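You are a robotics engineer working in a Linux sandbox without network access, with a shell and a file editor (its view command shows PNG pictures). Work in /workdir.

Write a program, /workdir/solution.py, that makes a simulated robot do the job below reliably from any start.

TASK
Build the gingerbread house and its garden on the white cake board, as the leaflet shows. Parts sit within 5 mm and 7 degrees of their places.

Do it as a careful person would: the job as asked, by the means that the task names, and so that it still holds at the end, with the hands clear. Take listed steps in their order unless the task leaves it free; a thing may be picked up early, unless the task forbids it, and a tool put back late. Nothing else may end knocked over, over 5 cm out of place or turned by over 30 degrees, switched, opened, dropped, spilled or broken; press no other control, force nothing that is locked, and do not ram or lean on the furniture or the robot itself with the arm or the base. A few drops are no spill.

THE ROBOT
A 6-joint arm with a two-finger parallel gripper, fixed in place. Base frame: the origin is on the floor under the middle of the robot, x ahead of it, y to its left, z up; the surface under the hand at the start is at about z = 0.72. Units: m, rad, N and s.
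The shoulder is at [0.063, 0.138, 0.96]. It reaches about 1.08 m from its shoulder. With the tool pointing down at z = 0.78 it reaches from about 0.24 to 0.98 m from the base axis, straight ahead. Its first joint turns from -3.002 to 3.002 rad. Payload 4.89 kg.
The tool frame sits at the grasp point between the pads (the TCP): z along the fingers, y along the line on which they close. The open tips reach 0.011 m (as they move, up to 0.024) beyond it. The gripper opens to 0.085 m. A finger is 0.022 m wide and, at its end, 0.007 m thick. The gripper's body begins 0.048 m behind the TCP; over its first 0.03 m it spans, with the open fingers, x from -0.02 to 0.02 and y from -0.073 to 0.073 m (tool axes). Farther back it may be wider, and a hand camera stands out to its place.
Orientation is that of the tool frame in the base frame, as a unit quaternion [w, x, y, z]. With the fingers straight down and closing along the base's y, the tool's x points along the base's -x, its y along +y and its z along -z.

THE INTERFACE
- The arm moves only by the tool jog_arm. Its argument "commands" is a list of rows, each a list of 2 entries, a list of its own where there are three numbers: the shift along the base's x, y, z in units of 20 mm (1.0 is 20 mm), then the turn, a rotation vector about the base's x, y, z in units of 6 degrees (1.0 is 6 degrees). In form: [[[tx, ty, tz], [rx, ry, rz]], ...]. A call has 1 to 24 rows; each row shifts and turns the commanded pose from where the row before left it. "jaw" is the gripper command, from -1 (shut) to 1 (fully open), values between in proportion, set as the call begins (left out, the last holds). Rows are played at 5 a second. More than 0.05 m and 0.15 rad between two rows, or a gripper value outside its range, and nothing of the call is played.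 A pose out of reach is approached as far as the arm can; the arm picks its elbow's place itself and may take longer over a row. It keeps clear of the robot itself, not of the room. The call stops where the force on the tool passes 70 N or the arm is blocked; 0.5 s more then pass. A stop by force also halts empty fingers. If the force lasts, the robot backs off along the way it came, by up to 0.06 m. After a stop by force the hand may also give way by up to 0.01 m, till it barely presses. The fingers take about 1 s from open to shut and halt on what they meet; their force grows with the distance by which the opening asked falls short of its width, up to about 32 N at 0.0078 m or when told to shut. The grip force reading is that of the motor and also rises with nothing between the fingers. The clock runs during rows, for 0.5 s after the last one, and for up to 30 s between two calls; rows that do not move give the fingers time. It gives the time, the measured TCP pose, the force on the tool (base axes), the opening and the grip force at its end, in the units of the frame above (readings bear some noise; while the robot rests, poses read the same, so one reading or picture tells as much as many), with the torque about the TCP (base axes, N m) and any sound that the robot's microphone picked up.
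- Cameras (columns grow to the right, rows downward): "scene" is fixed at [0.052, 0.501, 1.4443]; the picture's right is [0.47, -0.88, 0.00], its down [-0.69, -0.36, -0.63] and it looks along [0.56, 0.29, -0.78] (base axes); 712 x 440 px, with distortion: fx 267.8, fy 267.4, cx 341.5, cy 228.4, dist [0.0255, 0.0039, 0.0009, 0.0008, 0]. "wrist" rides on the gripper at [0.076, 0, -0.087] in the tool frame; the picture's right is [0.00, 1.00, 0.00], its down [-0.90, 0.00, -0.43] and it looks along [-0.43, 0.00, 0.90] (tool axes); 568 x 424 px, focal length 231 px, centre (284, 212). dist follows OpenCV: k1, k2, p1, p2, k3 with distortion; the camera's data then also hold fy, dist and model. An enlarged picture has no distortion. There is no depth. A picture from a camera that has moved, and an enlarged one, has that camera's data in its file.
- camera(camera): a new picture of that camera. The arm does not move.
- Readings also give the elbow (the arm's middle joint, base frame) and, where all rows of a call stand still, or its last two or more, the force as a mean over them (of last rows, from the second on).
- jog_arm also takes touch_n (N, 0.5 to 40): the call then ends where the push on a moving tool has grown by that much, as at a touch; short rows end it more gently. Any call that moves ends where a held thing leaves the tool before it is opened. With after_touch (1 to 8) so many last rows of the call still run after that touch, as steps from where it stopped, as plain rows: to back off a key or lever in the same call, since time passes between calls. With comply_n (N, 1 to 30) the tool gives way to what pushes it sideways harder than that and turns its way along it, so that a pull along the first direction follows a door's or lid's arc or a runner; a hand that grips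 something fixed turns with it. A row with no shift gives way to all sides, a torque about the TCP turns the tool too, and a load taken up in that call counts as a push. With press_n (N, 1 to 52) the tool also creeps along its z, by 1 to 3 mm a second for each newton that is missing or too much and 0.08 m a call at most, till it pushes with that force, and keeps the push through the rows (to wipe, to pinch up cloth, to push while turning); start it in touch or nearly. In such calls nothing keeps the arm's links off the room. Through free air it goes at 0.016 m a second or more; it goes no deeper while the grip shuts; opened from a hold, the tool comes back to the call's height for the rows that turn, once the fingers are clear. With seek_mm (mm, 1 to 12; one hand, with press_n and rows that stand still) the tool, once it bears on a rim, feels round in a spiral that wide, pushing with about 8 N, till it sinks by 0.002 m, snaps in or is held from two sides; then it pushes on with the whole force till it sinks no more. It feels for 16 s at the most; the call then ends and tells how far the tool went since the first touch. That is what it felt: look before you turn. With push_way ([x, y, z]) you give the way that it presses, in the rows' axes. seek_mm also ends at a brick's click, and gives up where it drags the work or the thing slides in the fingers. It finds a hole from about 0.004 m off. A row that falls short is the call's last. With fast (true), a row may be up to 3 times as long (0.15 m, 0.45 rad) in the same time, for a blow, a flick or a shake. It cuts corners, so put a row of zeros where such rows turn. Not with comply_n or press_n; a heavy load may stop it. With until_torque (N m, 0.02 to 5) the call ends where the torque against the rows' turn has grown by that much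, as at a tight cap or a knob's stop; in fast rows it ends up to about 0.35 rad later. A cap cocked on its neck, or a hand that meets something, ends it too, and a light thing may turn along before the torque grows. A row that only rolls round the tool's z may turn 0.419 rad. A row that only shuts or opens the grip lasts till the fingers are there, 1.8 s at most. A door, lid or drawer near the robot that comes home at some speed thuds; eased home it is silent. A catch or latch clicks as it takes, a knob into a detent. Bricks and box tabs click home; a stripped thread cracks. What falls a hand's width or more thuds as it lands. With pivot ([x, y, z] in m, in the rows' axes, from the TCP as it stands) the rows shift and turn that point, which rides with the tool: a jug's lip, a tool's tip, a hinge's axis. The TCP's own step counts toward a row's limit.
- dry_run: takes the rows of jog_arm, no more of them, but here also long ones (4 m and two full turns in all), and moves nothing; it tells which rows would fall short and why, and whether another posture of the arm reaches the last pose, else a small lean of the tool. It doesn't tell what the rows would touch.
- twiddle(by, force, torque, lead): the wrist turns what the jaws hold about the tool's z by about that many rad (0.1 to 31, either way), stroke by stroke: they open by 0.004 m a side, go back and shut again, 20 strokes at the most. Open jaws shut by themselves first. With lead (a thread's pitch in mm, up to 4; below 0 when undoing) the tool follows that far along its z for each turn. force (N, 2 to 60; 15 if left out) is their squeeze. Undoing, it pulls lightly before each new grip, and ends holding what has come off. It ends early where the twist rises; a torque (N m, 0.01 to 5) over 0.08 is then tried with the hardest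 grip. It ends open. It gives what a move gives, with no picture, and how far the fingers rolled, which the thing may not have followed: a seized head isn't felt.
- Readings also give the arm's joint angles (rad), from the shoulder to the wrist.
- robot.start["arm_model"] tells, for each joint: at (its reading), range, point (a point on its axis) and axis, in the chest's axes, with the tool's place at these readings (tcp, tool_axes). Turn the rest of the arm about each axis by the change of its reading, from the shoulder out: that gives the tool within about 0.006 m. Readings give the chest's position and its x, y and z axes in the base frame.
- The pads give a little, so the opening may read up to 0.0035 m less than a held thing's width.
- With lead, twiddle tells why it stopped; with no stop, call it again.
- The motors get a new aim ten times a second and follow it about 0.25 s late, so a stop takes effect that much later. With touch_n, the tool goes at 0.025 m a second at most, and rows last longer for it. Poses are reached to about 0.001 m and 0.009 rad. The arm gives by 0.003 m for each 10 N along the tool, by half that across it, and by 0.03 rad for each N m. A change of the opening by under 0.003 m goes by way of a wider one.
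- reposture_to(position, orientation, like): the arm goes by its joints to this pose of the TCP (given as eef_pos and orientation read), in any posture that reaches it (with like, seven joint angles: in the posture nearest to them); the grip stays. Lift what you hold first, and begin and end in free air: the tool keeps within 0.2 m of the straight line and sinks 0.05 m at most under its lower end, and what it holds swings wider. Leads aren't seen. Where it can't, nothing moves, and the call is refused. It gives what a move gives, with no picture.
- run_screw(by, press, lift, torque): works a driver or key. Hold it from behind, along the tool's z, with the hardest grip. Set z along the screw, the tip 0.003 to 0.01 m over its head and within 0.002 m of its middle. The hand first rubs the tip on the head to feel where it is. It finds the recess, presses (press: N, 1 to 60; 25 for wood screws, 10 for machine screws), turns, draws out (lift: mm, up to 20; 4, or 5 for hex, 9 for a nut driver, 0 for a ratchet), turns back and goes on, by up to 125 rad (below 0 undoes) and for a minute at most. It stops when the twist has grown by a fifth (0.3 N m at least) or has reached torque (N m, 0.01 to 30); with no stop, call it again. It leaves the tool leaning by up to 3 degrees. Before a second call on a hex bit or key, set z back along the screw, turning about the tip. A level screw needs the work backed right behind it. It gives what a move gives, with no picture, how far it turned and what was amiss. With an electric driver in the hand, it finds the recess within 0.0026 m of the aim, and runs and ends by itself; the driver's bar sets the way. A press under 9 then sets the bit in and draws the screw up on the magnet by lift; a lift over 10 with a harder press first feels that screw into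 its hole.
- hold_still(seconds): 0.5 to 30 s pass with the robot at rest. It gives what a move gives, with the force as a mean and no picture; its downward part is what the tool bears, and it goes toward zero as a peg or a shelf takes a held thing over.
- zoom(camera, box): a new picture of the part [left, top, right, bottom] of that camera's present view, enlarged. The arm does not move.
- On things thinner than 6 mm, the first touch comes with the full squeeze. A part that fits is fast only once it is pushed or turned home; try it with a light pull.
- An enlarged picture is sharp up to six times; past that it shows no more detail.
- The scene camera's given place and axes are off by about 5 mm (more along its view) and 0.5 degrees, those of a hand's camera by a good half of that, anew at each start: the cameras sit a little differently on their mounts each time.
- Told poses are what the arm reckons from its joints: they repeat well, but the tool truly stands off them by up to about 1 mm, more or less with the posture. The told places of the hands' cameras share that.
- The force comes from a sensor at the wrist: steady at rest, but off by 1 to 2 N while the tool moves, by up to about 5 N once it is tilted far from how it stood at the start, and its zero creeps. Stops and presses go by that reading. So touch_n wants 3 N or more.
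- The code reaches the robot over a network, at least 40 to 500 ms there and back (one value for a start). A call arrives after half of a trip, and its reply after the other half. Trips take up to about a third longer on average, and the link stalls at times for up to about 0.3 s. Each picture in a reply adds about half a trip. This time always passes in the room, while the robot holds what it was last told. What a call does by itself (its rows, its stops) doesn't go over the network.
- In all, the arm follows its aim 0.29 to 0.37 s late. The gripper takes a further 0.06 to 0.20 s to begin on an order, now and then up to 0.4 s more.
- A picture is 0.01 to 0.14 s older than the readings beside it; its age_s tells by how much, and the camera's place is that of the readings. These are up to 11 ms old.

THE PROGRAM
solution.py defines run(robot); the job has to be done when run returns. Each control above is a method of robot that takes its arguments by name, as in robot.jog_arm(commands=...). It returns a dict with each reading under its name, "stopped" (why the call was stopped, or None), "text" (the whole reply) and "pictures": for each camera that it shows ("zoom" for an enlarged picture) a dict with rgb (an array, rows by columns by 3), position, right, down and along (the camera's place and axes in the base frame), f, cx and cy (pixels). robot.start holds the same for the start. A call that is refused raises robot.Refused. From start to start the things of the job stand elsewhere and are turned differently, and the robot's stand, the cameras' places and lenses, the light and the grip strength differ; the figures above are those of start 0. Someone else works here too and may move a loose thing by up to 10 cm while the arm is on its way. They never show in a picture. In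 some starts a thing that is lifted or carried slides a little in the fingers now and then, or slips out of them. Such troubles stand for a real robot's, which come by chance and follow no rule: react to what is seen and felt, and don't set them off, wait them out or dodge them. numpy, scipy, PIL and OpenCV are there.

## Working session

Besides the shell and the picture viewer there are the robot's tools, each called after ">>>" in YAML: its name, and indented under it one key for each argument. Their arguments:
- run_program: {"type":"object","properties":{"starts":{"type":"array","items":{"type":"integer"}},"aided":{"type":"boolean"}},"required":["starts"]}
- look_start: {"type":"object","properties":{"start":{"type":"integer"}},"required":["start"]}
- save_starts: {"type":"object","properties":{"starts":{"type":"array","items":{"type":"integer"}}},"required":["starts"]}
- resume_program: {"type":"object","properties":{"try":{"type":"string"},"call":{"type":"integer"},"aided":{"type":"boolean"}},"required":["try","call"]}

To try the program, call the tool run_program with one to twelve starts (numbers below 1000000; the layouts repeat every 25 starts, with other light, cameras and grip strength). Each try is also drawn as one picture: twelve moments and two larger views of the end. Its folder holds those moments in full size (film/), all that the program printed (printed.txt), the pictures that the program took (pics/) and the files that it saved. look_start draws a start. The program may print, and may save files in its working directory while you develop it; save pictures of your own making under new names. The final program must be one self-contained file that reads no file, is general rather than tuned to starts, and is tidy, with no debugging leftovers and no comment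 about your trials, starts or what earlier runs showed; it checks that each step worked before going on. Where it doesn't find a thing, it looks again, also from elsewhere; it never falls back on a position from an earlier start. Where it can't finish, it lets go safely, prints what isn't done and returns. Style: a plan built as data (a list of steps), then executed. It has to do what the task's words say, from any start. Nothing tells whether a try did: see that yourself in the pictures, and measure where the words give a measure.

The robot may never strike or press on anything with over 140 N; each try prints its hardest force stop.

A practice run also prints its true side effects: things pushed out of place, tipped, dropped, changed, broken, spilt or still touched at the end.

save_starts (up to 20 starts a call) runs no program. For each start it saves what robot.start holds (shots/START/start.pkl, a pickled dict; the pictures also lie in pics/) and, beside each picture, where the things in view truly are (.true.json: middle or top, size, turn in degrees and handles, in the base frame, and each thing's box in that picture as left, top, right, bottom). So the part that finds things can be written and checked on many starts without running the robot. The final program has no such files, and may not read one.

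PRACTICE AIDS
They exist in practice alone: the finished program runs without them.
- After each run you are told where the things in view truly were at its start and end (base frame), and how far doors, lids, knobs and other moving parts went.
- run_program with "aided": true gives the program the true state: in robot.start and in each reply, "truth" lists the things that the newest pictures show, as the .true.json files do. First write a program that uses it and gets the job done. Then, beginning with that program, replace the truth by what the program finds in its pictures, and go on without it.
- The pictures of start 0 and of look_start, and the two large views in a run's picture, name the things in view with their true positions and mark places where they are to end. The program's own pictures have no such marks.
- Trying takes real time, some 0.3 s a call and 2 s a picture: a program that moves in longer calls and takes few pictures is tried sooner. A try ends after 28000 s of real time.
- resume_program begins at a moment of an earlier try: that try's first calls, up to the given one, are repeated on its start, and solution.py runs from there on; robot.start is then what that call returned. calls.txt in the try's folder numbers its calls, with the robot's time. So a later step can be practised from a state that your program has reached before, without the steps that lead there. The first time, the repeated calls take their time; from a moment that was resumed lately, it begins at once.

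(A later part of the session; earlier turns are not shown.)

```bash
cd /workdir/src; cat f_find.py g_look.py
```

```text
# ---------------------------------------------------------------- searching pictures for things

class Field:
    """How strongly pictures show a colour at the points over a level patch of the table."""

    def __init__(self, views, colour, patch, half, step, hidden=None, ground=None):
        self.step, self.layers, self.slices = step, {}, {}
        self.unknown = {"pale": 0.5, "white": 0.5, "dark": 0.1}.get(colour, 0.2)
        self.size = tuple(int(2 * length / step) + 1 for length in half)
        self.corner = patch @ shift(-half[0], -half[1], 0)
        self.images = {}
        for view in views:
            scale = view.scale(view.on_plane(view.size / 2, patch[2, 3]))
            weight = 1 - (hidden[view] if hidden else view.hand).astype(np.float32)
            image = np.dstack([view.shows(colour, scale) * weight, weight]) * np.float32(scale * MM)
            self.images[view] = cv2.GaussianBlur(image, (0, 0), max(0.4 * step * scale, 0.3))
        cells = np.stack(np.meshgrid(*map(np.arange, self.size), [0]), -1)[:, :, 0]
        self.places = carry(self.corner, cells * step)
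        self.floors = np.round(ground(self.places) / step).astype(int) if ground else np.zeros(cells.shape[:2], int)

    def slice(self, height):
        if height not in self.slices:
            total = np.zeros(self.size[::-1] + (2,), np.float32)
            for view, image in self.images.items():
                local = inverse(view.pose) @ self.corner
                lens = np.array([[view.f, 0, view.centre[0] - 0.5], [0, view.f, view.centre[1] - 0.5], [0, 0, 1]])
                plane = np.c_[local[:3, :2] * self.step, local[:3, 3] + local[:3, 2] * height * self.step]
                total += cv2.warpPerspective(image, lens @ plane, self.size, flags=cv2.INTER_LINEAR | cv2.WARP_INVERSE_MAP)
            self.slices[height] = (total[..., 0] + 0.05 * self.unknown) / (total[..., 1] + 0.05)
        return self.slices[height]

    def layer(self, height):
        """The values so many steps above the ground."""
        if height not in self.layers:
            self.layers[height] = sum(self.slice(height + floor) * (self.floors == floor)
                                      for floor in np.unique(self.floors)).astype(np.float32)
        return self.layers[height]

    def scan(self, inside, outside, yaws, count=1, allowed=True, apart=0.012):
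        """The best level poses for a pattern of points that should show the colour and points that should not."""
        points = np.vstack([inside, outside])
        weights = np.r_[np.full(len(inside), 1 / len(inside)), np.full(len(outside), -1 / len(outside))]
        pad = int(np.linalg.norm(points[:, :2], axis=1).max() / self.step) + 2
        heights = np.round(points[:, 2] / self.step).astype(int)
        layers = {k: np.pad(self.layer(k), pad, constant_values=self.unknown) for k in set(heights)}
        wide, deep = self.size
        best, best_yaw = np.full((deep, wide), -1, np.float32), np.zeros((deep, wide), np.float32)
        for yaw in yaws:
            cells = np.round(carry(turn(0, 0, yaw), points)[:, :2] / self.step).astype(int) + pad
            total = np.zeros((deep, wide), np.float32)
            for (i, j), k, weight in zip(cells, heights, weights):
                cv2.scaleAdd(layers[k][j:j + deep, i:i + wide], weight, total, total)
            best_yaw[total > best] = yaw
            best = np.maximum(best, total)
        best = np.where(allowed, best, -1).astype(np.float32)
        rows, columns = np.nonzero(best == cv2.dilate(best, np.ones((2 * int(apart / self.step) + 1,) * 2, np.uint8)))
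        peaks = [(rows[k], columns[k]) for k in np.argsort(-best[rows, columns])[:count]]
        return [(best[j, i], self.corner @ shift(*self.step * np.array([i, j, self.floors[j, i]])) @ turn(0, 0, best_yaw[j, i]))
                for j, i in peaks]


def along(outline, gap, z=0.0):
    """Points all round an outline (mm), in metres."""
    sides = zip(outline, np.roll(outline, -1, 0))
    points = np.vstack([np.linspace(a, b, int(np.linalg.norm(b - a) / gap) + 1, endpoint=False) for a, b in sides])
    return np.c_[points, np.full(len(points), z)] * MM


def patch_at(point, z):
    return shift(point[0], point[1], z)


def find_board(views, near, span, yaws):
    """The cake board by the pattern of its slots, within span of a point of its top; or None."""
    field = Field(views, "dark", patch_at(near, near[2]), (span + 0.17, span + 0.17), 3 * MM)
    slots = np.vstack([along(inset(slot, 3.3), 12) for slot in SLOTS])
    plain = np.vstack([along(inset(slot, -6), 16) for slot in SLOTS] + [along(inset(BOARD_EDGE, 8), 30)])
    plain = plain[cKDTree(slots).query(plain)[0] > 8 * MM]
    allowed = np.linalg.norm(field.places - near, axis=2) < span
    fits = [fit_board(pose, views, slack_of(5, (1, 1, 3)), (3, 3, 1.5, 0.7))
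            for score, pose in field.scan(scattered(slots, 50), scattered(plain, 70), yaws, 3, allowed) if score > 0.15]
    return max((found for found in fits if found.good(0.55, 40)), key=lambda found: found.count, default=None)


def white_of(board, views):
    spots = carry(board, along(inset(BOARD_EDGE, 9), 10))
    tints = [tint_of(view.read(cv2.blur(view.rgb, (5, 5)), view.project(spots)[None])[0][
                         view.at(view.hand, view.project(spots)) == 0]) for view in views]
    return np.median(np.vstack(tints), axis=0)


def calibrate(lens, sightings):
    """Sets the camera's seat so that all views agree on the board; returns its pose. sightings: view -> board's pose."""
    marks = [m for view, pose in sightings.items() for m in board_marks(view, pose, 2.5, view.hand)]
    first, units = next(iter(sightings.values())), slack_of(3, 0.3)

    def misfits(steps):
        lens.seat = nudged(np.eye(4), steps[:6] * units)
        board = nudged(first, steps[6:] * units)
        return np.concatenate([0.15 * m.weights * m.errors(board) for m in marks] + [0.3 * steps[:6], steps[9:11]])

    steps = least_squares(misfits, np.zeros(12)).x
    steps = least_squares(misfits, steps, loss="soft_l1", f_scale=0.1).x
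    misfits(steps)
    return nudged(first, steps[6:] * units)


def find_tray(shape, scene, views, hidden):
    """A parts board by its outline and by the dark grooves between its rails; or None."""
    patch = patch_at(scene.board[:3, 3], scene.top + TRAY_THICK)
    grooves = down_the_middle(GROOVES[shape], 12) + RAIL_HIGH / 2 * UP
    ridges = np.vstack([grooves + (0, side, 0) for side in (-8 * MM, 8 * MM)]) + RAIL_HIGH / 2 * UP
    yaws = [quarter * np.pi / 2 + lean * DEG for quarter in range(4) for lean in (-2, 0, 2)]
    best, most = None, 0.03
    for colour in ("mat",) if shape is MAT else ("white", "pale"):
        field = Field(views, colour, patch, (0.7, 0.7), 6 * MM, hidden)
        free = (np.linalg.norm(field.places - patch[:3, 3], axis=2) < 0.5) & (scene.ground(field.places) == 0)
        for _, pose in field.scan(*(along(inset(TRAY_EDGE, by), 20) for by in (7, -8)), np.arange(0, np.pi, 3 * DEG), 4, free, 0.05):
            dark = Field(views, "dark", pose, (0.23, 0.23), 2 * MM, hidden)
            away = np.linalg.norm(dark.places - pose[:3, 3], axis=2)
            for score, pose in [peak for span in (0.012, 0.09) for peak in dark.scan(grooves, ridges, yaws, 1, away < span)]:
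                found = fit_shape(shape, pose, views, slack_of((10, 10, 0.3), (0.1, 0.1, 3)), (14, 8, 4, 2), hidden)
                if found.good(0.35, 60) and score * found.share > most:
                    best, most = Thing(shape, found.pose), score * found.share
    return best


def landmarks(first, second):
    """The points in space at which two views show the same mark."""
    sift, found = cv2.SIFT_create(contrastThreshold=0.02), []
    for view in (first, second):
        grey = np.clip(view.rgb.mean(2) * 110 / np.median(view.rgb[view.hand == 0]), 0, 255).astype(np.uint8)
        found.append(sift.detectAndCompute(grey, 1 - view.hand))
    pairs = cv2.BFMatcher(crossCheck=True).match(found[0][1], found[1][1])
    pixels = np.array([(found[0][0][pair.queryIdx].pt, found[1][0][pair.trainIdx].pt) for pair in pairs]) + 0.25
    a, b = first.rays(pixels[:, 0]), second.rays(pixels[:, 1])
    between, normal = second.pose[:3, 3] - first.pose[:3, 3], np.cross(a, b)
    depth = (np.cross(between, b) * normal).sum(1) / (normal ** 2).sum(1)
    return (first.pose[:3, 3] + depth[:, None] * a)[(abs(unit(normal) @ between) < 3 * MM) & (depth > 0)]


def find_leaflet(scene, views):
    """The leaflet by its print: the only marks that lie in a leaning plane behind the cake board."""
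    patch = patch_at(scene.board[:3, 3], scene.top) @ turn(0, 0, heading(scene.board[:3, 3] - AXIS) - np.pi / 2)
    points = carry(inverse(patch), np.vstack([landmarks(*pair) for pair in combinations(views, 2)]))
    points = points[(abs(points - (0, 0.35, 0.15)) < (0.5, 0.3, 0.13)).all(1)]
    best, on_it = None, points[:0]
    for yaw in np.arange(-45, 45) * DEG:
        plane = turn(0, 0, yaw) @ turn(-LEAFLET_LEAN, 0, 0)
        depths = points @ plane[:3, 1]
        for near in abs(depths[:, None] - depths[::4]).T < 5 * MM:
            if near.sum() > len(on_it):
                best, on_it = plane, points[near]
    if len(on_it) < 25:
        return None
    local = carry(inverse(best), on_it)
    depth = local[:, 1].mean() + 2 * MM
    across = np.sort(local[:, 0])
    counts = np.searchsorted(across, across + 0.41) - np.arange(len(across))
    middle = (across[counts.argmax()] + across[counts.argmax() + counts.max() - 1]) / 2
    return Thing(LEAFLET, patch @ best @ shift(middle, depth, depth * np.tan(LEAFLET_LEAN)))


def find_wall(scene, views, hidden):
    """Where the table top ends beyond the pink board, as a pose whose x points into the wall."""
    mat = scene.furniture[MAT].pose
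    outward = heading(mat[:3, 3] - scene.board[:3, 3])
    yaw = min((heading(mat[:3, 0]) + k * np.pi / 2 for k in range(4)), key=lambda angle: abs(wrapped(angle - outward)))
    patch = patch_at(mat[:3, 3], scene.top) @ turn(0, 0, yaw)
    field = Field(views, "pale", patch @ shift(0.4, 0, 0), (0.3, 0.3), 4 * MM, hidden)
    beyond = np.array([(x, y, 0) for x in (0.005, 0.012, 0.02) for y in np.linspace(-0.16, 0.16, 17)])
    ahead = carry(inverse(patch), field.places)
    score, pose = field.scan(beyond, beyond * (-1, 1, 1), np.arange(-6, 7) * DEG, 1, (ahead[..., 0] > 0.15) & (abs(ahead[..., 1]) < 0.005))[0]
    return pose if score > 0.04 else None


@lru_cache(maxsize=None)
def pattern(shape, rest):
    """The colour that a resting shape shows from above, points on that part of it, and points in the air round it."""
    pose = resting(shape, RESTS[shape][rest][0])
    solid = int(shape is CHIMNEY and rest == 0)
    cloud = carry(pose, shape.clouds[solid])
    body = cloud.mean(0) + 0.85 * (cloud - cloud.mean(0))
    planes = ConvexHull(carry(pose, shape.solids[solid].points)).equations
    box = np.stack(np.meshgrid(*[np.arange(a - 0.016, b + 0.017, 3 * MM) for a, b in zip(body.min(0), body.max(0))]), -1)
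    box = box.reshape(-1, 3)
    outside = (box @ planes[:, :3].T + planes[:, 3]).max(1)
    abreast = (box[:, 2] > max(cloud[:, 2].min(), 0)) & (box[:, 2] < body[:, 2].max() + (1 if solid else 8) * MM)
    count = 20 if shape.radius < 0.015 or shape is LOLLIPOP else 40
    return shape.solids[solid].colour, scattered(body, count), scattered(box[abreast & (abs(outside - 6 * MM) < 2 * MM)], count)


def with_stick(pose, views, hidden):
    """A lollipop's pose with its ball fitted, and turned to where the pictures show its stick."""
    def marker(view, trial, reach):
        return outline_marks(view, LOLLIPOP.solids[:1], trial, reach, hidden[view])

    about = frame(origin=carry(pose, LOLLIPOP.body))
    ball = carry(fit(pose, views, marker, slack_of(5, 0.01), np.array([5, 2.5, 1]) * MM, about).pose, LOLLIPOP.body)
    ways = np.array([np.cos(rise) * level(bearing) + np.sin(rise) * UP for rise in np.arange(-32, 21, 4) * DEG
                     for bearing in np.arange(0, 360, 3) * DEG])
    points = ball + ways[:, None] * np.linspace(16, 58, 15)[:, None] * MM
    total, seen = 0, 0
    for view in views:
        width, pixels = view.scale(ball) * MM, view.project(points)
        logs = np.log(cv2.GaussianBlur(view.rgb, (0, 0), max(width, 0.5)) + 5)
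        aside = unit(pixels[:, -1:] - pixels[:, :1])[..., ::-1] * [-1, 1] * 5.5 * width
        ridge = np.minimum(*[(view.read(logs, pixels) - view.read(logs, pixels + k * aside))[..., 1:].mean(-1) for k in (-1, 1)])
        shown = (view.at(hidden[view], pixels) == 0) & (np.linalg.norm(pixels - view.project(ball), axis=-1) > 14 * width)
        total, seen = total + (np.clip(ridge, -0.1, 0.3) * shown).sum(1), seen + shown.sum(1)
    return frame(origin=ball) @ swing(UP, -ways[(total / (seen + 10)).argmax()]) @ shift(*-LOLLIPOP.body)


def floor_under(scene, thing):
    """The height below which a standing part is hidden by the rails or the slot that it stands in."""
    ground = scene.ground(thing.middle)
    if ground > TRAY_THICK:
        return scene.top + ground + (MM if thing.upright else -0.01)
    return scene.top + ground + RAIL_HIGH + 3 * MM if thing.standing else -np.inf


def fill_of(shape, pose, views, hidden, floor):
    """How much of a shape's body shows in its colour at a pose, from 0 to 1."""
    body = carry(pose, shape.body + 0.8 * (shape.flesh - shape.body))
    fills = [np.zeros(0)]
    for view in views:
        pixels = view.project(body[body[:, 2] > floor])
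        pixels = pixels[view.at(view.silhouette(shape.solids[1:], pose, hidden[view] & COVERED), pixels) == 0]
        if len(pixels):
            colours = view.read(cv2.blur(view.rgb, (3, 3)), pixels[None])[0]
            fills.append(softly(view.lens.kinship(colours, shape.colour) + 0.05, 0.04))
    fills = np.concatenate(fills)
    return min(fills.sum() / (len(fills) + 2) / (0.7 if shape.flat or shape is ROOF else 0.85), 1)


def refit(scene, thing, views, slack, reaches, hidden=None, guesses=()):
    """The best fit of a thing's outline to pictures, begun at its pose and at the guesses.

    The slack of an upright thing goes by its own axes.
    """
    shape, floor = thing.shape, floor_under(scene, thing)
    hidden = hidden or {view: scene.hidden(view, thing) for view in views}
    about = frame(thing.pose[:3, :3] if thing.upright else None, thing.middle)
    starts = [(thing.pose, reaches[-2:])] * bool(len(guesses)) + [(pose, reaches) for pose in (thing.pose, *guesses)]
    fits = [fit_shape(shape, pose, views, slack, each, hidden, floor, about) for pose, each in starts]
    for found in fits:
        found.fill = fill_of(shape, found.pose, views, hidden, floor)
    return max(fits, key=lambda found: found.merit + 0.01 * found.fill)


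def end_for_end(thing):
    """The pose in which a chimney or a gumdrop would fill the same room the other way round."""
    if thing.shape is CHIMNEY or thing.shape in GUMDROPS.values():
        return [pivoted(thing.pose, thing.shape.middle, turn(0, np.pi, 0))]
    return []


def other_poses(thing):
    """Poses that a thing may have come to, and to which a fit from its own would not find the way."""
    pose, half = thing.pose, thing.shape.half_base
    if thing.standing and thing.state == "placed":
        return ([pivoted(pose, (end * half, 0, 0), turn(0, end * rise * MM / (2 * half), 0))
                 for end in (-1, 1) for rise in (7, 14)] + [moved(pose, rise * MM * UP) for rise in (7, 14, 26)])
    if thing.standing:
        return [pose @ turn(lean * DEG, 0, 0) for lean in (-9, 9)]
    return end_for_end(thing)


def fit_held(scene, thing, pinch, view, doubt):
    """A fit of the thing in the fingers. Seen on edge, a biscuit's turn between the pads is told badly from a shift."""
    shape, hidden, play = thing.shape, {view: scene.hidden(view, thing)}, pinch.play
    about = frame(view.tool[:3, :3], carry(thing.pose, pinch.spots.mean(0)))

    def fitted(shifts, turns, reaches, turned=np.eye(4)):
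        start = about @ turned @ inverse(about) @ thing.pose
        return fit_shape(shape, start, [view], slack_of(shifts, turns), reaches, hidden, about=about)

    if doubt == "slight":
        return fitted((0.7, 0.4, 0.3), (0.1, 0.1, 0.4) if shape.flat else (play / 2, 1, play / 2), (2, 1, 0.4))
    if shape is LOLLIPOP:
        aside = unit(np.cross([0, 1, 0], about[:3, :3].T @ thing.pose[:3, 2]))
        fits = [fitted((1, 0.6, 1), play, (5, 3, 1.5, 0.5), turn(0, pitch * DEG, 0) @ turn(*aside * yaw * DEG))
                for pitch in (0, -10, 10, -22, 22, -36, 36) for yaw in (0, -12, 12)]
        return max(fits, key=lambda found: 2 * found.count - found.sought + 3 * (found is fits[0]))
    if shape.flat:
        shifts, turns = ((2, 1, 0.4), (0.15, 0.15, 1)) if doubt == "fresh" else ((0.4, 0.5, 0.5), (0.15, 2.5, 0.5))
        found = fitted(shifts, turns, (4, 2, 1, 0.4))
        if found.good(0.6, 8) and np.linalg.norm(found.pose[:3, 3] - thing.pose[:3, 3]) < 3 * MM:
            return found
    return fitted((2, 0.6, 2), (play, 4, play), (8, 6, 4, 2, 1, 0.4))


def candidates(scene, shape, views, patch, half, step, count):
    """Things of a shape that the pictures may show over a patch, each with its merit."""
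    hidden = {view: scene.hidden(view) for view in views}
    fields = {colour: Field(views, colour, patch, half, step, hidden, scene.ground)
              for colour in {pattern(shape, rest)[0] for rest in range(len(RESTS[shape]))}}
    for rest, (tipped, period) in enumerate(RESTS[shape]):
        colour, inside, outside = pattern(shape, rest)
        field, apart = fields[colour], max(0.012, 0.4 * shape.radius)
        yaws = np.arange(0, period, (7.5 if shape.radius > 0.03 else 15) * DEG) if period and shape is not LOLLIPOP else [0]
        peaks = field.scan(inside, outside, yaws, count, apart=apart)
        for tray in (tray for tray in GROOVES if tray in scene.furniture and shape.flat and rest == 0):
            local = inverse(patch) @ scene.furniture[tray].pose
            grooves = cKDTree(carry(patch @ local, down_the_middle(GROOVES[tray], 3))[:, :2])
            peaks += field.scan(inside, outside, [heading(local[:3, 0])], count, grooves.query(field.places[..., :2])[0] < 5 * MM, apart)
        for score, place in peaks:
            thing = Thing(shape, place @ resting(shape, tipped))
            near = [view for view in views if view.holds(thing.middle)]
            if score > 0.1 and near:
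                if shape is LOLLIPOP:
                    thing.pose = with_stick(thing.pose, near, hidden)
                slack = slack_of((5, 5, 3), (1, 1, 12) if thing.standing else (3, 3, 12))
                found = refit(scene, thing, near, slack, (5, 4, 2, 1, 0.6), hidden, end_for_end(thing) * bool(rest))
                yield found.merit, Thing(shape, found.pose)


def search(scene, views, patch, half, step, least):
    """Adds to the scene those of its missing parts that the pictures surely show over a patch.

    Returns the points at which they may show others, the likeliest first.
    """
    finds = []
    for sure in (0.75, least):
        finds = sorted((find for shape in KIT if scene.missing(shape)
                        for find in candidates(scene, shape, views, patch, half, step, 2 * scene.missing(shape) + 2)),
                       key=lambda find: -find[0] - 2 * find[1].shape.radius)
        for merit, thing in finds:
            if merit > sure and scene.admits(thing):
                scene.parts.append(thing.squared())
    return [thing.middle for merit, thing in finds if merit > 0.3 and scene.admits(thing)]


# ---------------------------------------------------------------- looking round

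def disc(middle, radius):
    return middle + np.c_[circle(radius, corners=8), np.zeros(8)]


class Surveyor:
    """Moves the hand about and keeps the scene up to date."""

    def __init__(self, robot):
        self.arm, self.scene = Arm(robot), Scene()
        self.fixed_camera, self.sweeps_left = robot.start["pictures"]["scene"], 4

    def travel(self, pose, load=None):
        route = Obstacles(self.scene).route(self.arm.aim, pose, self.arm.opening, load)
        if route is None:
            raise Trouble("no free way")
        if self.arm.follow(route):
            raise Trouble(self.arm.stopped)
        self.arm.trim()

    def look(self, point, radius=None, distance=0.4, bearing=None, dip=60 * DEG, thing=None):
        """A view of a point, enlarged to hold that radius: as nearly from the asked side as room and sight allow."""
        bearing = heading(point - AXIS) if bearing is None else bearing
        obstacles, others, options = Obstacles(self.scene), Obstacles(self.scene, thing), []
        for aside, steeper, farther in product((0, 20, -20, 45, -45, 75, -75, 110, -110), (0, -12, 12, 24), (1, 1.2, 1.5)):
            pose = looking(point, distance * farther, bearing + aside * DEG, dip + steeper * DEG)
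            cost = abs(aside) / 45 + abs(steeper) / 15 + (farther - 1) * 4
            if thing and joints_for(pose) is not None:
                cost += 6 * others.masked(thing, carry(pose, CAMERA[:3, 3]))
                cost += 3 * thing.standing * (1 - abs(level(bearing + aside * DEG) @ thing.pose[:3, 1]))
            options.append((cost, pose))
        for _, pose in sorted(options, key=lambda option: option[0]):
            if (min(obstacles.room(pose, opening, floor=0.05) for opening in (FULL_OPENING, self.arm.opening)) > 0.02
                    and obstacles.route(self.arm.aim, pose, self.arm.opening)):
                self.travel(pose)
                if self.arm.opening < FULL_OPENING - 5 * MM:
                    self.arm.grip(FULL_OPENING)
                if radius is None:
                    return self.arm.picture()
                return self.arm.picture(np.vstack([disc(point, radius), thing.corners if thing else point]))
        raise Trouble("no place to look from")

    def looks(self, *requests):
        """The views for those of the requests (arguments of look) that can be had."""
        views = []
        for request in requests:
            with suppress(Trouble):
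                views.append(self.look(*request))
        return views

    def first_sight_of_board(self):
        """Wide views, beginning where the fixed camera points, until one shows the cake board."""
        eye, along = np.array(self.fixed_camera["position"]), np.array(self.fixed_camera["along"])
        facing = heading(self.arm.pose[:3, 3] - AXIS)
        facing += np.clip(wrapped(heading(eye + along * (TABLE_TOP - eye[2]) / along[2] - AXIS) - facing), -30 * DEG, 30 * DEG)
        for aside, reach in ((0, 0.6), (20, 0.6), (-20, 0.6), (0, 0.75), (45, 0.6), (-35, 0.6), (75, 0.6)):
            point = AXIS + reach * level(facing + aside * DEG) + (TABLE_TOP + BOARD_THICK) * UP
            views = self.looks((point, None, 0.55, None, 65 * DEG))
            found = views and find_board(views, point, 0.5, np.arange(0, 360, 4) * DEG)
            if found:
                return found.pose
        raise Trouble("the cake board is not in sight")

    def survey(self):
        """Finds the cake board, calibrates the camera on it, and finds the furniture and the parts."""
        scene, lens = self.scene, self.arm.lens
        scene.move_board(self.first_sight_of_board())
        middle = scene.board[:3, 3]
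        ahead = heading(middle - AXIS)
        behind = frame(origin=middle) @ turn(0, 0, ahead - np.pi / 2)
        wide = self.looks(*[(carry(behind, (x, 0.16, 0)), None, 0.61, ahead, 52 * DEG) for x in (-0.2, 0, 0.2)])
        scene.move_board(fit_board(scene.board, wide, slack_of(5, (0.1, 0.1, 3)), (3, 1.5, 1)).pose)
        self.furnish(wide)
        scene.clutter = TRAY_THICK + GABLE.high + 0.01
        close = self.looks(*[(middle, 0.14, 0.28, ahead + aside * DEG, dip * DEG)
                             for aside, dip in ((60, 50), (30, 80), (0, 48), (-30, 80), (-60, 50))])
        sightings = {view: self.sight_board(view, {view: scene.hidden(view)}) for view in close}
        sightings = {view: found.pose for view, found in sightings.items() if found}
        if len(sightings) < 3:
            raise Trouble("the cake board does not show well enough")
        board = calibrate(lens, sightings)
        scene.move_board(frame(origin=board[:3, 3]) @ turn(0, 0, heading(board[:3, 0])))
        scene.top = board[2, 3] - BOARD_THICK
        self.furnish(wide)
        for x, bearing in ((-0.25, 10), (0.25, -10), (0, 0)):
            if len(scene.furniture) < 4 or scene.wall is None:
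                wide += self.looks((carry(behind, (x, 0.05, 0)), 0.33, 0.52, ahead + bearing * DEG, 65 * DEG))
                self.furnish(wide)
        self.find_parts()
        scene.clutter = 0.0

    def sight_board(self, view, hidden):
        """The cake board in one view, even if it has been moved; or None."""
        found = fit_board(self.scene.board, [view], slack_of(4, (0.3, 0.3, 1)), (5, 3, 1.5, 0.7), hidden)
        if found.good(0.55, 25):
            return found
        return find_board([view], self.scene.board[:3, 3], 0.13, np.arange(0, 360, 3) * DEG)

    def furnish(self, views):
        """Finds the leaflet, the two parts boards and the wall in wide views."""
        scene = self.scene
        self.arm.lens.white = white_of(scene.board, views)
        scene.furniture = {BOARD: scene.furniture[BOARD]}
        hidden = {view: view.silhouette(BOARD.solids, scene.board, view.hand.copy()) for view in views}
        for shape in (LEAFLET, MAT, RACK):
            thing = find_leaflet(scene, views) if shape is LEAFLET else find_tray(shape, scene, views, hidden)
            if thing:
                scene.furniture[shape] = thing
                for view in views:
                    view.silhouette(shape.solids, thing.pose, hidden[view])
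        scene.wall = find_wall(scene, views, hidden) if MAT in scene.furniture else None

    def find_parts(self):
        scene, table = self.scene, self.scene.table
        ahead = heading(table[:3, 1])
        stations = [(-0.3, 0.0, 25, 52), (-0.3, 0.0, -12, 50), (0.0, -0.06, 0, 68), (0.25, -0.04, -10, 62),
                    (0.42, -0.04, -35, 62), (0.44, 0.2, -20, 56), (0.2, 0.2, 5, 60)]
        views = self.looks(*[(carry(table, (x, y, 0.02)), 0.2, 0.43, ahead + aside * DEG, dip * DEG) for x, y, aside, dip in stations])
        self.hunt(search(scene, views, table @ shift(0.05, 0.07, 0), (0.6, 0.36), 3 * MM, 0.6), KIT)

    def hunt(self, leads, shapes):
        """Looks closely at the leads, and then all over the table, till no part of those shapes is missing."""
        scene, tried = self.scene, []
        table = carry(scene.table, [(x, y, 0) for y in (-0.12, 0.06, 0.24) for x in (0.48, 0.3, 0.12, -0.06, -0.24, -0.42)])
        queue = [(point, 0.08) for point in leads[:6]] + [(point, 0.14) for point in table if self.sweeps_left > 0]
        while queue and any(scene.missing(shape) for shape in shapes):
            point, radius = queue.pop(0)
            self.sweeps_left -= (radius > 0.1) / len(table)
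            if radius < 0.1 and any(np.linalg.norm(point - other) < 0.03 for other in tried):
                continue
            tried += [point] * (radius < 0.1)
            queue = [(lead, 0.08) for lead in self.search_round(point, radius)[:2] if len(tried) < 14] + queue

    def search_round(self, point, radius):
        """Looks at a spot from two sides for missing parts; returns the doubtful finds."""
        point, ahead = np.r_[point[:2], self.scene.top + 0.02], heading(point - AXIS)
        views = self.looks(*[(point, radius, 0.16 + 1.2 * radius, ahead + aside * DEG, 55 * DEG) for aside in (30, -30)])
        return search(self.scene, views, patch_at(point, self.scene.top), (radius + 0.08,) * 2, 2.5 * MM, 0.52)

    def lose(self, thing):
        """Forgets where a part was and searches for it, first nearby."""
        self.scene.parts.remove(thing)
        self.hunt(self.search_round(thing.middle, 0.11 + thing.shape.radius / 2), [thing.shape])

    def sight(self, thing, slack, least):
        """Looks at a part from one side, if need be from two more; returns the best fit and its view."""
        ahead, sightings = heading(thing.middle - AXIS), []
        for aside, dip in ((0, 50), (55, 62), (-55, 62)):
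            view = self.look(thing.middle, thing.shape.radius + 0.035, 0.19 + thing.shape.radius / 2,
                             ahead + aside * DEG, dip * DEG, thing)
            found = refit(self.scene, thing, [view], slack, (5, 3, 1.5, 0.6), guesses=other_poses(thing))
            sightings.append((found, view))
            if found.merit > least or found.sought > 20 and found.fill < 0.3:
                break
        return max(sightings, key=lambda sighting: sighting[0].merit + 0.1 * sighting[0].fill)
```

```bash
cd /workdir/src; cat h_grasp.py i_hand.py
```

```text
# ---------------------------------------------------------------- choosing grasps

@dataclass(eq=False)
class Pinch:
    """Where the pads may bear on a part (mm)."""
    spots: list             # points midway between the pads that they should cover
    ways: list              # the directions along which they may close
    width: float
    shut: float             # the opening asked for: a light grip, as biscuits snap, but one that the fingers are sure of
    open: float             # the opening to come and go with
    floor: float = -99      # the fingertips stay above this height of the part
    play: float = 0.7       # degrees by which the part may sit askew between the pads
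    cost: float = 0

    def __post_init__(self):
        self.spots, self.floor = np.array(self.spots, float) * MM, self.floor * MM
        self.width, self.shut, self.open = self.width * MM, self.shut * MM, self.open * MM
        self.axes = [frame(np.column_stack([np.cross(way, down), way, down])) @ turn(0, angle, 0)
                     for way in self.ways for down in [unit(np.cross(way, np.cross(way, UP)))]
                     for angle in np.arange(-180, 180, 10) * DEG]


ACROSS_X, ACROSS_Y = ([level(angle), -level(angle)] for angle in (0, np.pi / 2))
CORNERWISE = [level(angle * DEG) for angle in (40, 140, 220, 320)]
ALL_ROUND = [level(angle) for angle in np.arange(0, 360, 15) * DEG]


def by_the_faces(shape, depth):
    low = shape.high / MM - depth
    return Pinch([(x, 0, low + z) for x in (-6, 0, 6) for z in (3, 8, 13)], ACROSS_Y, 6, 4.55, 12)


PINCHES = {
    GABLE: [by_the_faces(GABLE, 40)], WALL: [by_the_faces(WALL, 22)], FENCE: [by_the_faces(FENCE, 20)],
    FOOT: [by_the_faces(FOOT, 30)], TIP: [by_the_faces(TIP, 18)],
    ROOF: [Pinch([(0, 0, z) for z in range(10, 17)], ALL_ROUND, 17.6, 15, 30, floor=7.5, play=2)],
    CHIMNEY: [Pinch([(x, 0, z) for x in (-5, 0, 5) for z in (22, 27, 32)], ACROSS_Y, 22.4, 20.2, 34),
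              Pinch([(0, y, z) for y in (-3, 0, 3) for z in (22, 27, 32)], ACROSS_X, 33.9, 31.7, 46, cost=0.3),
              Pinch([(0, 0, z) for z in (22, 27, 32)], CORNERWISE, 40.2, 37.7, 52, play=6, cost=4)],
    LOLLIPOP: [Pinch(np.vstack([np.eye(3), -np.eye(3)]) * 2.5 + BALL_AT * UP, ALL_ROUND, 21.8, 19, 32, play=4)],
    **{shape: [Pinch([(0, 0, z) for z in range(7, 13)], ALL_ROUND, 17.6, 15, 28, play=2)] for shape in GUMDROPS.values()},
}


@dataclass
class Transfer:
    """A way to take a part from where it is to a goal."""
    pinch: Pinch
    hold: np.ndarray        # the tool's pose in the part's frame
    goal: np.ndarray        # the part's pose at the end
    cost: float


AWKWARD = 3.3       # the cost of a transfer above which a stop on the way is considered
PAD_PLACES = np.array([(aside, 0, depth) for aside in np.arange(-9, 10, 1.5) for depth in np.arange(0, 17, 0.75)]) * MM


def pads_on(pinch, axes, poses, obstacles):
    """The hold with those axes that covers the spots best, the fingertips staying free at all of the part's poses."""
    reach, middle = tip_reach(pinch.width), pinch.spots.mean(0)
    spots = (pinch.spots - middle) @ axes[:3, :3] - PAD_PLACES[:, None]
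    cover = np.clip(np.minimum(11 * MM - abs(spots[..., 0]), -spots[..., 2]) / (2.5 * MM), 0, 1).mean(1)
    costs = 4 * (1 - cover) + 12 * abs(PAD_PLACES[:, 0]) + 8 * PAD_PLACES[:, 2]
    tips = np.array([(x * 11 * MM, side * y, 0) for x in (-1, 0, 1) for side in (-1, 1)
                     for y in (pinch.width / 2, pinch.open / 2 + 7 * MM)])
    tips = middle + (PAD_PLACES[:, None] + tips) @ axes[:3, :3].T
    gaps = np.min([obstacles.gaps(carry(pose, tips).reshape(-1, 3), 0.01).reshape(len(tips), -1).min(1) for pose in poses], 0)
    costs = costs + 150 * np.maximum(3 * MM - gaps, 0)
    costs[(gaps < 1.3 * MM) | (tips[..., 2].min(1) < pinch.floor) | (cover < 0.5)] = np.inf
    best = costs.argmin()
    return frame(axes[:3, :3], middle + axes[:3, :3] @ (PAD_PLACES[best] - reach * UP)), costs[best]


def stand_off(shape, transfer):
    """How far the tool draws back along its z to have the fingertips well clear of the part."""
    corners = carry(inverse(transfer.hold), shape.cloud)
    between = corners[(abs(corners[:, 0]) < 0.02) & (abs(corners[:, 1]) < transfer.pinch.open / 2 + 0.015)]
    return tip_reach(transfer.pinch.width) - between[:, 2].min() + 0.012


def strain(tool):
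    """A cost for leaning the tool and for coming near the arm's limits; inf out of reach."""
    lean = angle_between(tool[:3, 2], -UP)
    joints = joints_for(tool) if lean < 72 * DEG else None
    if joints is None:
        return np.inf
    margin = np.minimum(joints - JOINT_RANGE[:, 0], JOINT_RANGE[:, 1] - joints)
    return (lean / (45 * DEG)) ** 2 + 3 * np.maximum(0.35 - margin, 0).sum() + 0.04 * abs(joints[5])


def ranked_grasps(thing, goal, obstacles):
    """The grasps (cost, pinch, axes, goal as spun) that may serve at both ends, by a rough cost."""
    shape, options, tolls = thing.shape, [], {}

    def toll(tool, pinch):
        key = (pinch, *np.round(tool[:3].ravel(), 4))
        if key not in tolls:
            tolls[key] = strain(tool)
            if tolls[key] < np.inf:
                tolls[key] += 200 * max(-obstacles.room(tool, pinch.open), 0)
        return tolls[key]

    ends = [goal @ spin for spin in spins(shape)]
    for pinch in PINCHES[shape]:
        for axes in pinch.axes:
            rough = frame(axes[:3, :3], pinch.spots.mean(0) - tip_reach(pinch.width) * axes[:3, 2])
            tool, blind = thing.pose @ rough, max(goal[2, :3] @ axes[:3, 0], 0)
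            if shape is LOLLIPOP and goal[2, 2] > 0.9 and blind > 0.1:      # the ball would hide the stick
                continue
            if abs(tool[2, 1]) < 0.45 and toll(tool, pinch) < np.inf:
                cost = toll(tool, pinch) + 6 * tool[2, 1] ** 2 + pinch.cost + 0.3 * blind
                options += [(cost + toll(end @ rough, pinch), pinch, axes, end) for end in ends]
    return sorted((option for option in options if option[0] < np.inf), key=lambda option: option[0])


def best_transfer(scene, thing, goal, patience=120):
    """The cheapest way to take a part to a goal in one grasp, or None."""
    shape, everything, others = thing.shape, Obstacles(scene), Obstacles(scene, thing)
    lifts = [others.lift_to_clear(shape, pose) + 0.03 for pose in (thing.pose, goal)]
    best, hopeless = None, set()
    for cost, pinch, axes, end in ranked_grasps(thing, goal, others):
        sites = [(pinch, *np.round((pose @ axes)[:3].ravel(), 4)) for pose in (thing.pose, end)]
        if patience <= 0 or best and cost >= best.cost:
            break
        if hopeless.intersection(sites):
            continue
        patience -= 4 if best else 1
        hold, fit_cost = pads_on(pinch, axes, (thing.pose, end), others)
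        if fit_cost == np.inf:
            hopeless.update(site for site, pose in zip(sites, (thing.pose, end))
                            if pads_on(pinch, axes, (pose,), others)[1] == np.inf)
            continue
        transfer = Transfer(pinch, hold, end, cost + fit_cost)
        back = shift(0, 0, -stand_off(shape, transfer))
        for site, pose, lift, obstacles in zip(sites, (thing.pose, end), lifts, (everything, others)):
            tool = pose @ hold
            room = min([obstacles.room(step, pinch.open) for step in [tool] + line(tool, tool @ back, 0.012)]
                       + [others.room(step, pinch.width) for step in line(tool, moved(tool, lift * UP), 0.015)])
            if room < 0.8 * MM:
                hopeless.add(site)
                break
            transfer.cost += 100 * max(3 * MM - room, 0) + 30 * max(0.016 - obstacles.room(tool @ back, pinch.open), 0)
        else:
            best = transfer if best is None or transfer.cost < best.cost else best
    return best


def parking_places(scene, thing, rest):
    """Poses in which a part could rest so on the pink board, with room all round; the handiest first."""
    if MAT not in scene.furniture:
        return []
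    shape, mat, obstacles = thing.shape, scene.furniture[MAT].pose, Obstacles(scene, thing)
    tipped, period = RESTS[shape][rest]
    places = []
    for yaw in np.arange(0, period, 45 * DEG) if period else [0]:
        lying = turn(0, 0, yaw) @ resting(shape, tipped)
        points, options = carry(lying, shape.sketch[:50]), []
        for x, y in product(np.arange(-0.09, 0.091, 0.02), np.arange(-0.1, 0.061, 0.02)):
            if (abs(points[:, :2] + (x, y)) < (0.125, 0.135)).all():
                gap = obstacles.tree.query(carry(mat, points + (x, y, 0)), distance_upper_bound=0.06)[0].min()
                options += [(min(gap, 0.06) - 0.05 * np.hypot(x + 0.02, y + 0.03), mat @ shift(x, y, 0) @ lying)] * bool(gap > 0.012)
        places += sorted(options, key=lambda option: -option[0])[:1]
    return [pose for _, pose in sorted(places, key=lambda place: -place[0])]


def next_transfer(scene, thing, goal, stops=2):
    """The first transfer on a way to the goal with at most so many stops on the pink board; or None.

    Its cost is that of the worst transfer on the way; a stop is made only where going direct is awkward.
    """
    best, start = best_transfer(scene, thing, goal, 150 if stops else 50), thing.pose
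    for further in range(stops):
        for place in (place for rest in range(len(RESTS[thing.shape])) for place in parking_places(scene, thing, rest)):
            if best and best.cost < AWKWARD or best and further:
                return best
            first = best_transfer(scene, thing, place, 50)
            if first:
                thing.pose = place
                onward = next_transfer(scene, thing.squared(), goal, further)
                thing.pose = start
                if onward:
                    first.cost = max(first.cost - first.pinch.cost, onward.cost) + 0.6
                    best = first if best is None or first.cost < best.cost else best
    return best


# ---------------------------------------------------------------- taking and setting down

ALONG, ACROSS, BOTH = np.array([1, 0]), np.array([0, 1]), np.array([1, 1])      # level ways, as the pads lie
FEELERS = np.array([(1, 0), (-1, 0), (0, 1), (0, -1), (2, 0), (-2, 0), (1, 1), (-1, -1), (1, -1), (-1, 1),
                    (0, 2), (0, -2)])


@dataclass
class Load:
    """What the hand holds."""
    shape: Shape
    pinch: Pinch
    pose: np.ndarray        # in the tool's frame
    source: np.ndarray      # where it was taken from
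    grasp: np.ndarray       # the tool's pose there

    @property
    def points(self):
        return carry(self.pose, self.shape.sketch)


def free_ways(shape, height):
    """The ways in which a part that has landed so high may be off; a tree tip has two ledges that tell."""
    if shape is TIP and 0.015 < height < 0.04:
        return ALONG if height > 26.5 * MM else ACROSS
    return BOTH


class Handler(Surveyor):
    """Takes parts and sets them down."""

    def __init__(self, robot):
        super().__init__(robot)
        self.load = None

    @property
    def held(self):
        return Thing(self.load.shape, self.arm.pose @ self.load.pose)

    @property
    def ways(self):
        """The level directions along the pads, towards the camera, and across them."""
        across = unit(self.arm.aim[:3, 1] * (1, 1, 0))
        return np.array([np.cross(UP, across), across])

    def tool_for(self, pose):
        return pose @ inverse(self.load.pose)

    def holds(self, pinch):
        return self.arm.squeeze > 1.2 and self.arm.opening > pinch.width - 3.5 * MM

    def take(self, thing, transfer):
        arm, scene, pinch = self.arm, self.scene, transfer.pinch
        back = shift(0, 0, -stand_off(thing.shape, transfer))
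        arm.ready(pinch.open)
        self.travel(thing.pose @ transfer.hold @ back)
        view = arm.picture(np.vstack([thing.corners, disc(thing.middle, 0.025)]))
        turns = (2, 0.2, 2) if thing.standing else (1, 1, 2)
        found = refit(scene, thing, [view], slack_of((1.5, 2, 0.4), turns), (4, 3, 1.5, 0.6))
        if found.merit < 0.25 and found.share < 0.5:
            raise Trouble("its part was not under the hand")
        thing.pose = nearest_spin(thing.shape, found.pose, thing.pose)
        grasp = thing.pose @ transfer.hold
        arm.follow([grasp @ back])
        if arm.go(grasp, 4 * MM, touch_n=5):
            if np.linalg.norm(step_between(arm.pose, grasp)[:3]) > 2.5 * MM:
                arm.go(grasp @ back, 0.01)
                raise Trouble("the fingers met something")
            arm.follow([moved(arm.aim, 0.7 * MM * UP)])
        arm.grip(pinch.shut)
        if arm.crash or not self.holds(pinch) or arm.opening > pinch.width + 3 * MM:
            thing.state = "broken" if arm.crash else "loose"
            arm.grip(pinch.open)
            arm.go(grasp @ back, 0.01)
            raise Trouble("the fingers did not get hold of its part")
        hold = nudged(transfer.hold, offset(grasp, arm.pose) * (1, 0, 1, 0, 1, 0))      # the pads centre the part
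        scene.parts.remove(thing)
        self.load = Load(thing.shape, pinch, inverse(hold), thing.pose, arm.pose)
        lift = Obstacles(scene).lift_to_clear(thing.shape, thing.pose)
        if arm.go(moved(arm.aim, (lift + 0.012) * UP), 5 * MM):
            raise Trouble(arm.stopped)

    def sight_load(self, goal, radius, doubt):
        """A picture of the load and of so much round its goal; mends the load's pose in the hand.

        The doubt is "fresh" after the grasp, "bumped" after a touch, or "slight".
        """
        arm, load = self.arm, self.load
        if not self.holds(load.pinch):
            raise Trouble("its part slipped out of the fingers")
        view = arm.picture(np.vstack([self.held.corners, disc(goal[:3, 3], radius)]), 1.05)
        found = fit_held(self.scene, self.held, load.pinch, view, doubt)
        if found.good(0.35, 8):
            load.pose = inverse(arm.pose) @ found.pose
        return view

    def hidden(self, view, but=None):
        """The scene's mask, with the load."""
        mask = self.scene.hidden(view, but)
        if self.load:
            outline = view.silhouette(self.load.shape.solids, view.tool @ self.load.pose)
            mask |= cv2.dilate(outline, np.ones((7, 7), np.uint8))
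        return {view: mask}

    def vantage(self, pose):
        """A shift from a pose of the load that bares what is under it to the camera, if there is room for one."""
        tool, obstacles = self.tool_for(pose), Obstacles(self.scene)
        along, across = unit(tool[:3, :2].T * (1, 1, 0))
        for by in (toward * along + aside * across for toward in (0.012, 0) for aside in (0.013, -0.013)):
            if obstacles.clear(line(tool, moved(tool, by), 3 * MM), self.arm.opening, self.load.points, 3 * MM):
                return by
        return np.zeros(3)

    def lower(self, pose, stride=1.2 * MM, touch_n=3):
        """Moves the load gently to a pose and rests there; returns whether it touched something on the way."""
        tool = self.tool_for(pose)
        stopped = self.arm.follow(line(self.arm.aim, tool, stride, 0.02) + [tool] * 2, touch_n=touch_n)
        if not self.holds(self.load.pinch):
            raise Trouble("its part slipped out of the fingers")
        return bool(stopped)

    def steer(self, pose, ways, point=(0, 0, 0)):
        """Brings the load to a pose, and a point of it exactly so in those ways; returns False at a touch.

        The joints stick on small moves, so each correction comes with a run-up.
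        """
        if self.lower(pose, 4 * MM, 4):
            return False
        arm, axes = self.arm, np.vstack([self.ways * ways[:, None], UP])
        for _ in range(4):
            miss = axes @ (carry(pose, point) - carry(self.held.pose, point))
            if (abs(miss) < np.array([0.3, 0.3, 0.7]) * MM).all():
                break
            mended = moved(arm.aim, 0.8 * miss @ axes)
            arm.follow([moved(mended, 3 * MM * axes.sum(0))] + [mended] * 3)
            arm.aim = self.tool_for(pose)
        return True

    def height_over(self, goal):
        return self.held.pose[2, 3] - goal[2, 3]

    def tuck_in(self, goal, lift):
        """Leads a long biscuit into its slot: one corner first, slid to the slot's end, and then the other."""
        arm, half, obstacles = self.arm, self.load.shape.half_base, Obstacles(self.scene)

        def corner(end, along, height, tilt):
            raised = goal @ shift(end * along * MM, 0, (SLOT_DEEP + height) * MM)
            return pivoted(raised, (end * half, 0, 0), turn(0, end * tilt * DEG, 0))

        end = max((1, -1), key=lambda end: obstacles.room(self.tool_for(corner(end, 1.2, -2, 3)), arm.opening))
        if lift > 2 * SLOT_DEEP * MM:       # a wall has to pass between the gables first
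            if not self.steer(moved(goal, (lift + MM) * UP), BOTH) or self.lower(corner(end, 0, 4, 0), 1.7 * MM):
                return False
        if not self.steer(corner(end, -1.2, 2, 3), ACROSS, (end * half, 0, 0)):
            return False
        free = arm.force[2]
        if self.lower(corner(end, -1.2, -2, 3), 0.8 * MM) or arm.force[2] > free + 1.2:
            return False
        way = [arm.aim] + [self.tool_for(corner(end, *stage))
                           for stage in ((1.2, -2, 3), (1.2, -2, 0), (1.2, -4, 0), (0, -4, 0))]
        arm.follow([pose for a, b in zip(way, way[1:]) for pose in line(a, b, MM, 0.012)] + way[-1:] * 2)
        return arm.force[2] < free + 4 and self.lower(moved(goal, -3 * MM * UP)) and self.height_over(goal) < 3 * MM

    def feel_in(self, goal, lift, socket):
        """Lowers the load to its goal; where it lands on a rim, it is raised, set a little aside and tried again."""
        shape = self.load.shape
        spots, ways, hover, ledge = [np.zeros(3)], BOTH, lift + MM, np.inf
        while spots:
            spot = spots.pop(0)
            if not self.steer(moved(goal, spot + hover * UP), ways * bool(socket)):
                return False
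            touched = self.lower(moved(goal, spot - 5 * MM * UP))
            height = self.height_over(goal)
            if height < np.clip(socket / 2, 3 * MM, 6 * MM):
                return touched or not socket
            if height < ledge - 3 * MM and socket:
                ways, stride = free_ways(shape, height), (0.75 if shape.flat else 1.3) * MM
                spots = [spot + stride * feeler @ self.ways for feeler in FEELERS if (feeler * ways == feeler).all()]
                if shape is LOLLIPOP and abs(height - socket) < 5 * MM:
                    self.slide_along_sight(height - socket)
                    spots.insert(0, spot)
                ledge = self.height_over(goal)
            hover = ledge + 2.5 * MM
            self.arm.go(moved(self.arm.aim, 2.5 * MM * UP))
        return False

    def slide_along_sight(self, lower):
        """The load's foot was felt to be so much lower than thought: it is farther along the camera's line of sight."""
        pose = self.held.pose
        sight = pose[:3, 3] - carry(self.arm.pose, CAMERA[:3, 3])
        self.load.pose = inverse(self.arm.pose) @ moved(pose, sight * lower / -sight[2])

    def release(self):
        """Opens the fingers and draws them back; returns the thing that was held."""
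        arm, load, thing = self.arm, self.load, self.held
        self.scene.parts.append(thing)
        self.load = None
        arm.grip(load.pinch.open)
        back = stand_off(load.shape, Transfer(load.pinch, inverse(load.pose), thing.pose, 0))
        arm.go(arm.aim @ shift(0, 0, -back), 8 * MM)
        return thing

    def put_back(self):
        """Sets the load down where it was taken, with the hand as it stood then."""
        load = self.load
        pose = load.grasp @ load.pose
        if load.shape is not LOLLIPOP:
            lowest = [carry(each, load.shape.corners)[:, 2].min() for each in (load.source, pose)]
            pose = moved(pose, (lowest[0] - lowest[1]) * UP)
        lift = Obstacles(self.scene).lift_to_clear(load.shape, pose)
        self.travel(self.tool_for(moved(pose, (lift + 0.018) * UP)), load.points)
        if not self.feel_in(pose, lift + 3 * MM, RAIL_HIGH * Thing(load.shape, load.source).standing):
            self.lower(moved(self.held.pose, -0.03 * UP))
        self.release().pose = load.source

    def recover(self):
        """After trouble: gets the hand empty and free."""
        arm = self.arm
        if self.load and not arm.follow([arm.aim]) and self.holds(self.load.pinch):
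            with suppress(Trouble):
                self.put_back()
        if self.load and self.holds(self.load.pinch):
            with suppress(Trouble):
                self.lower(moved(self.held.pose, -0.3 * UP), 3 * MM)
        if self.load:
            self.lose(self.release())
```

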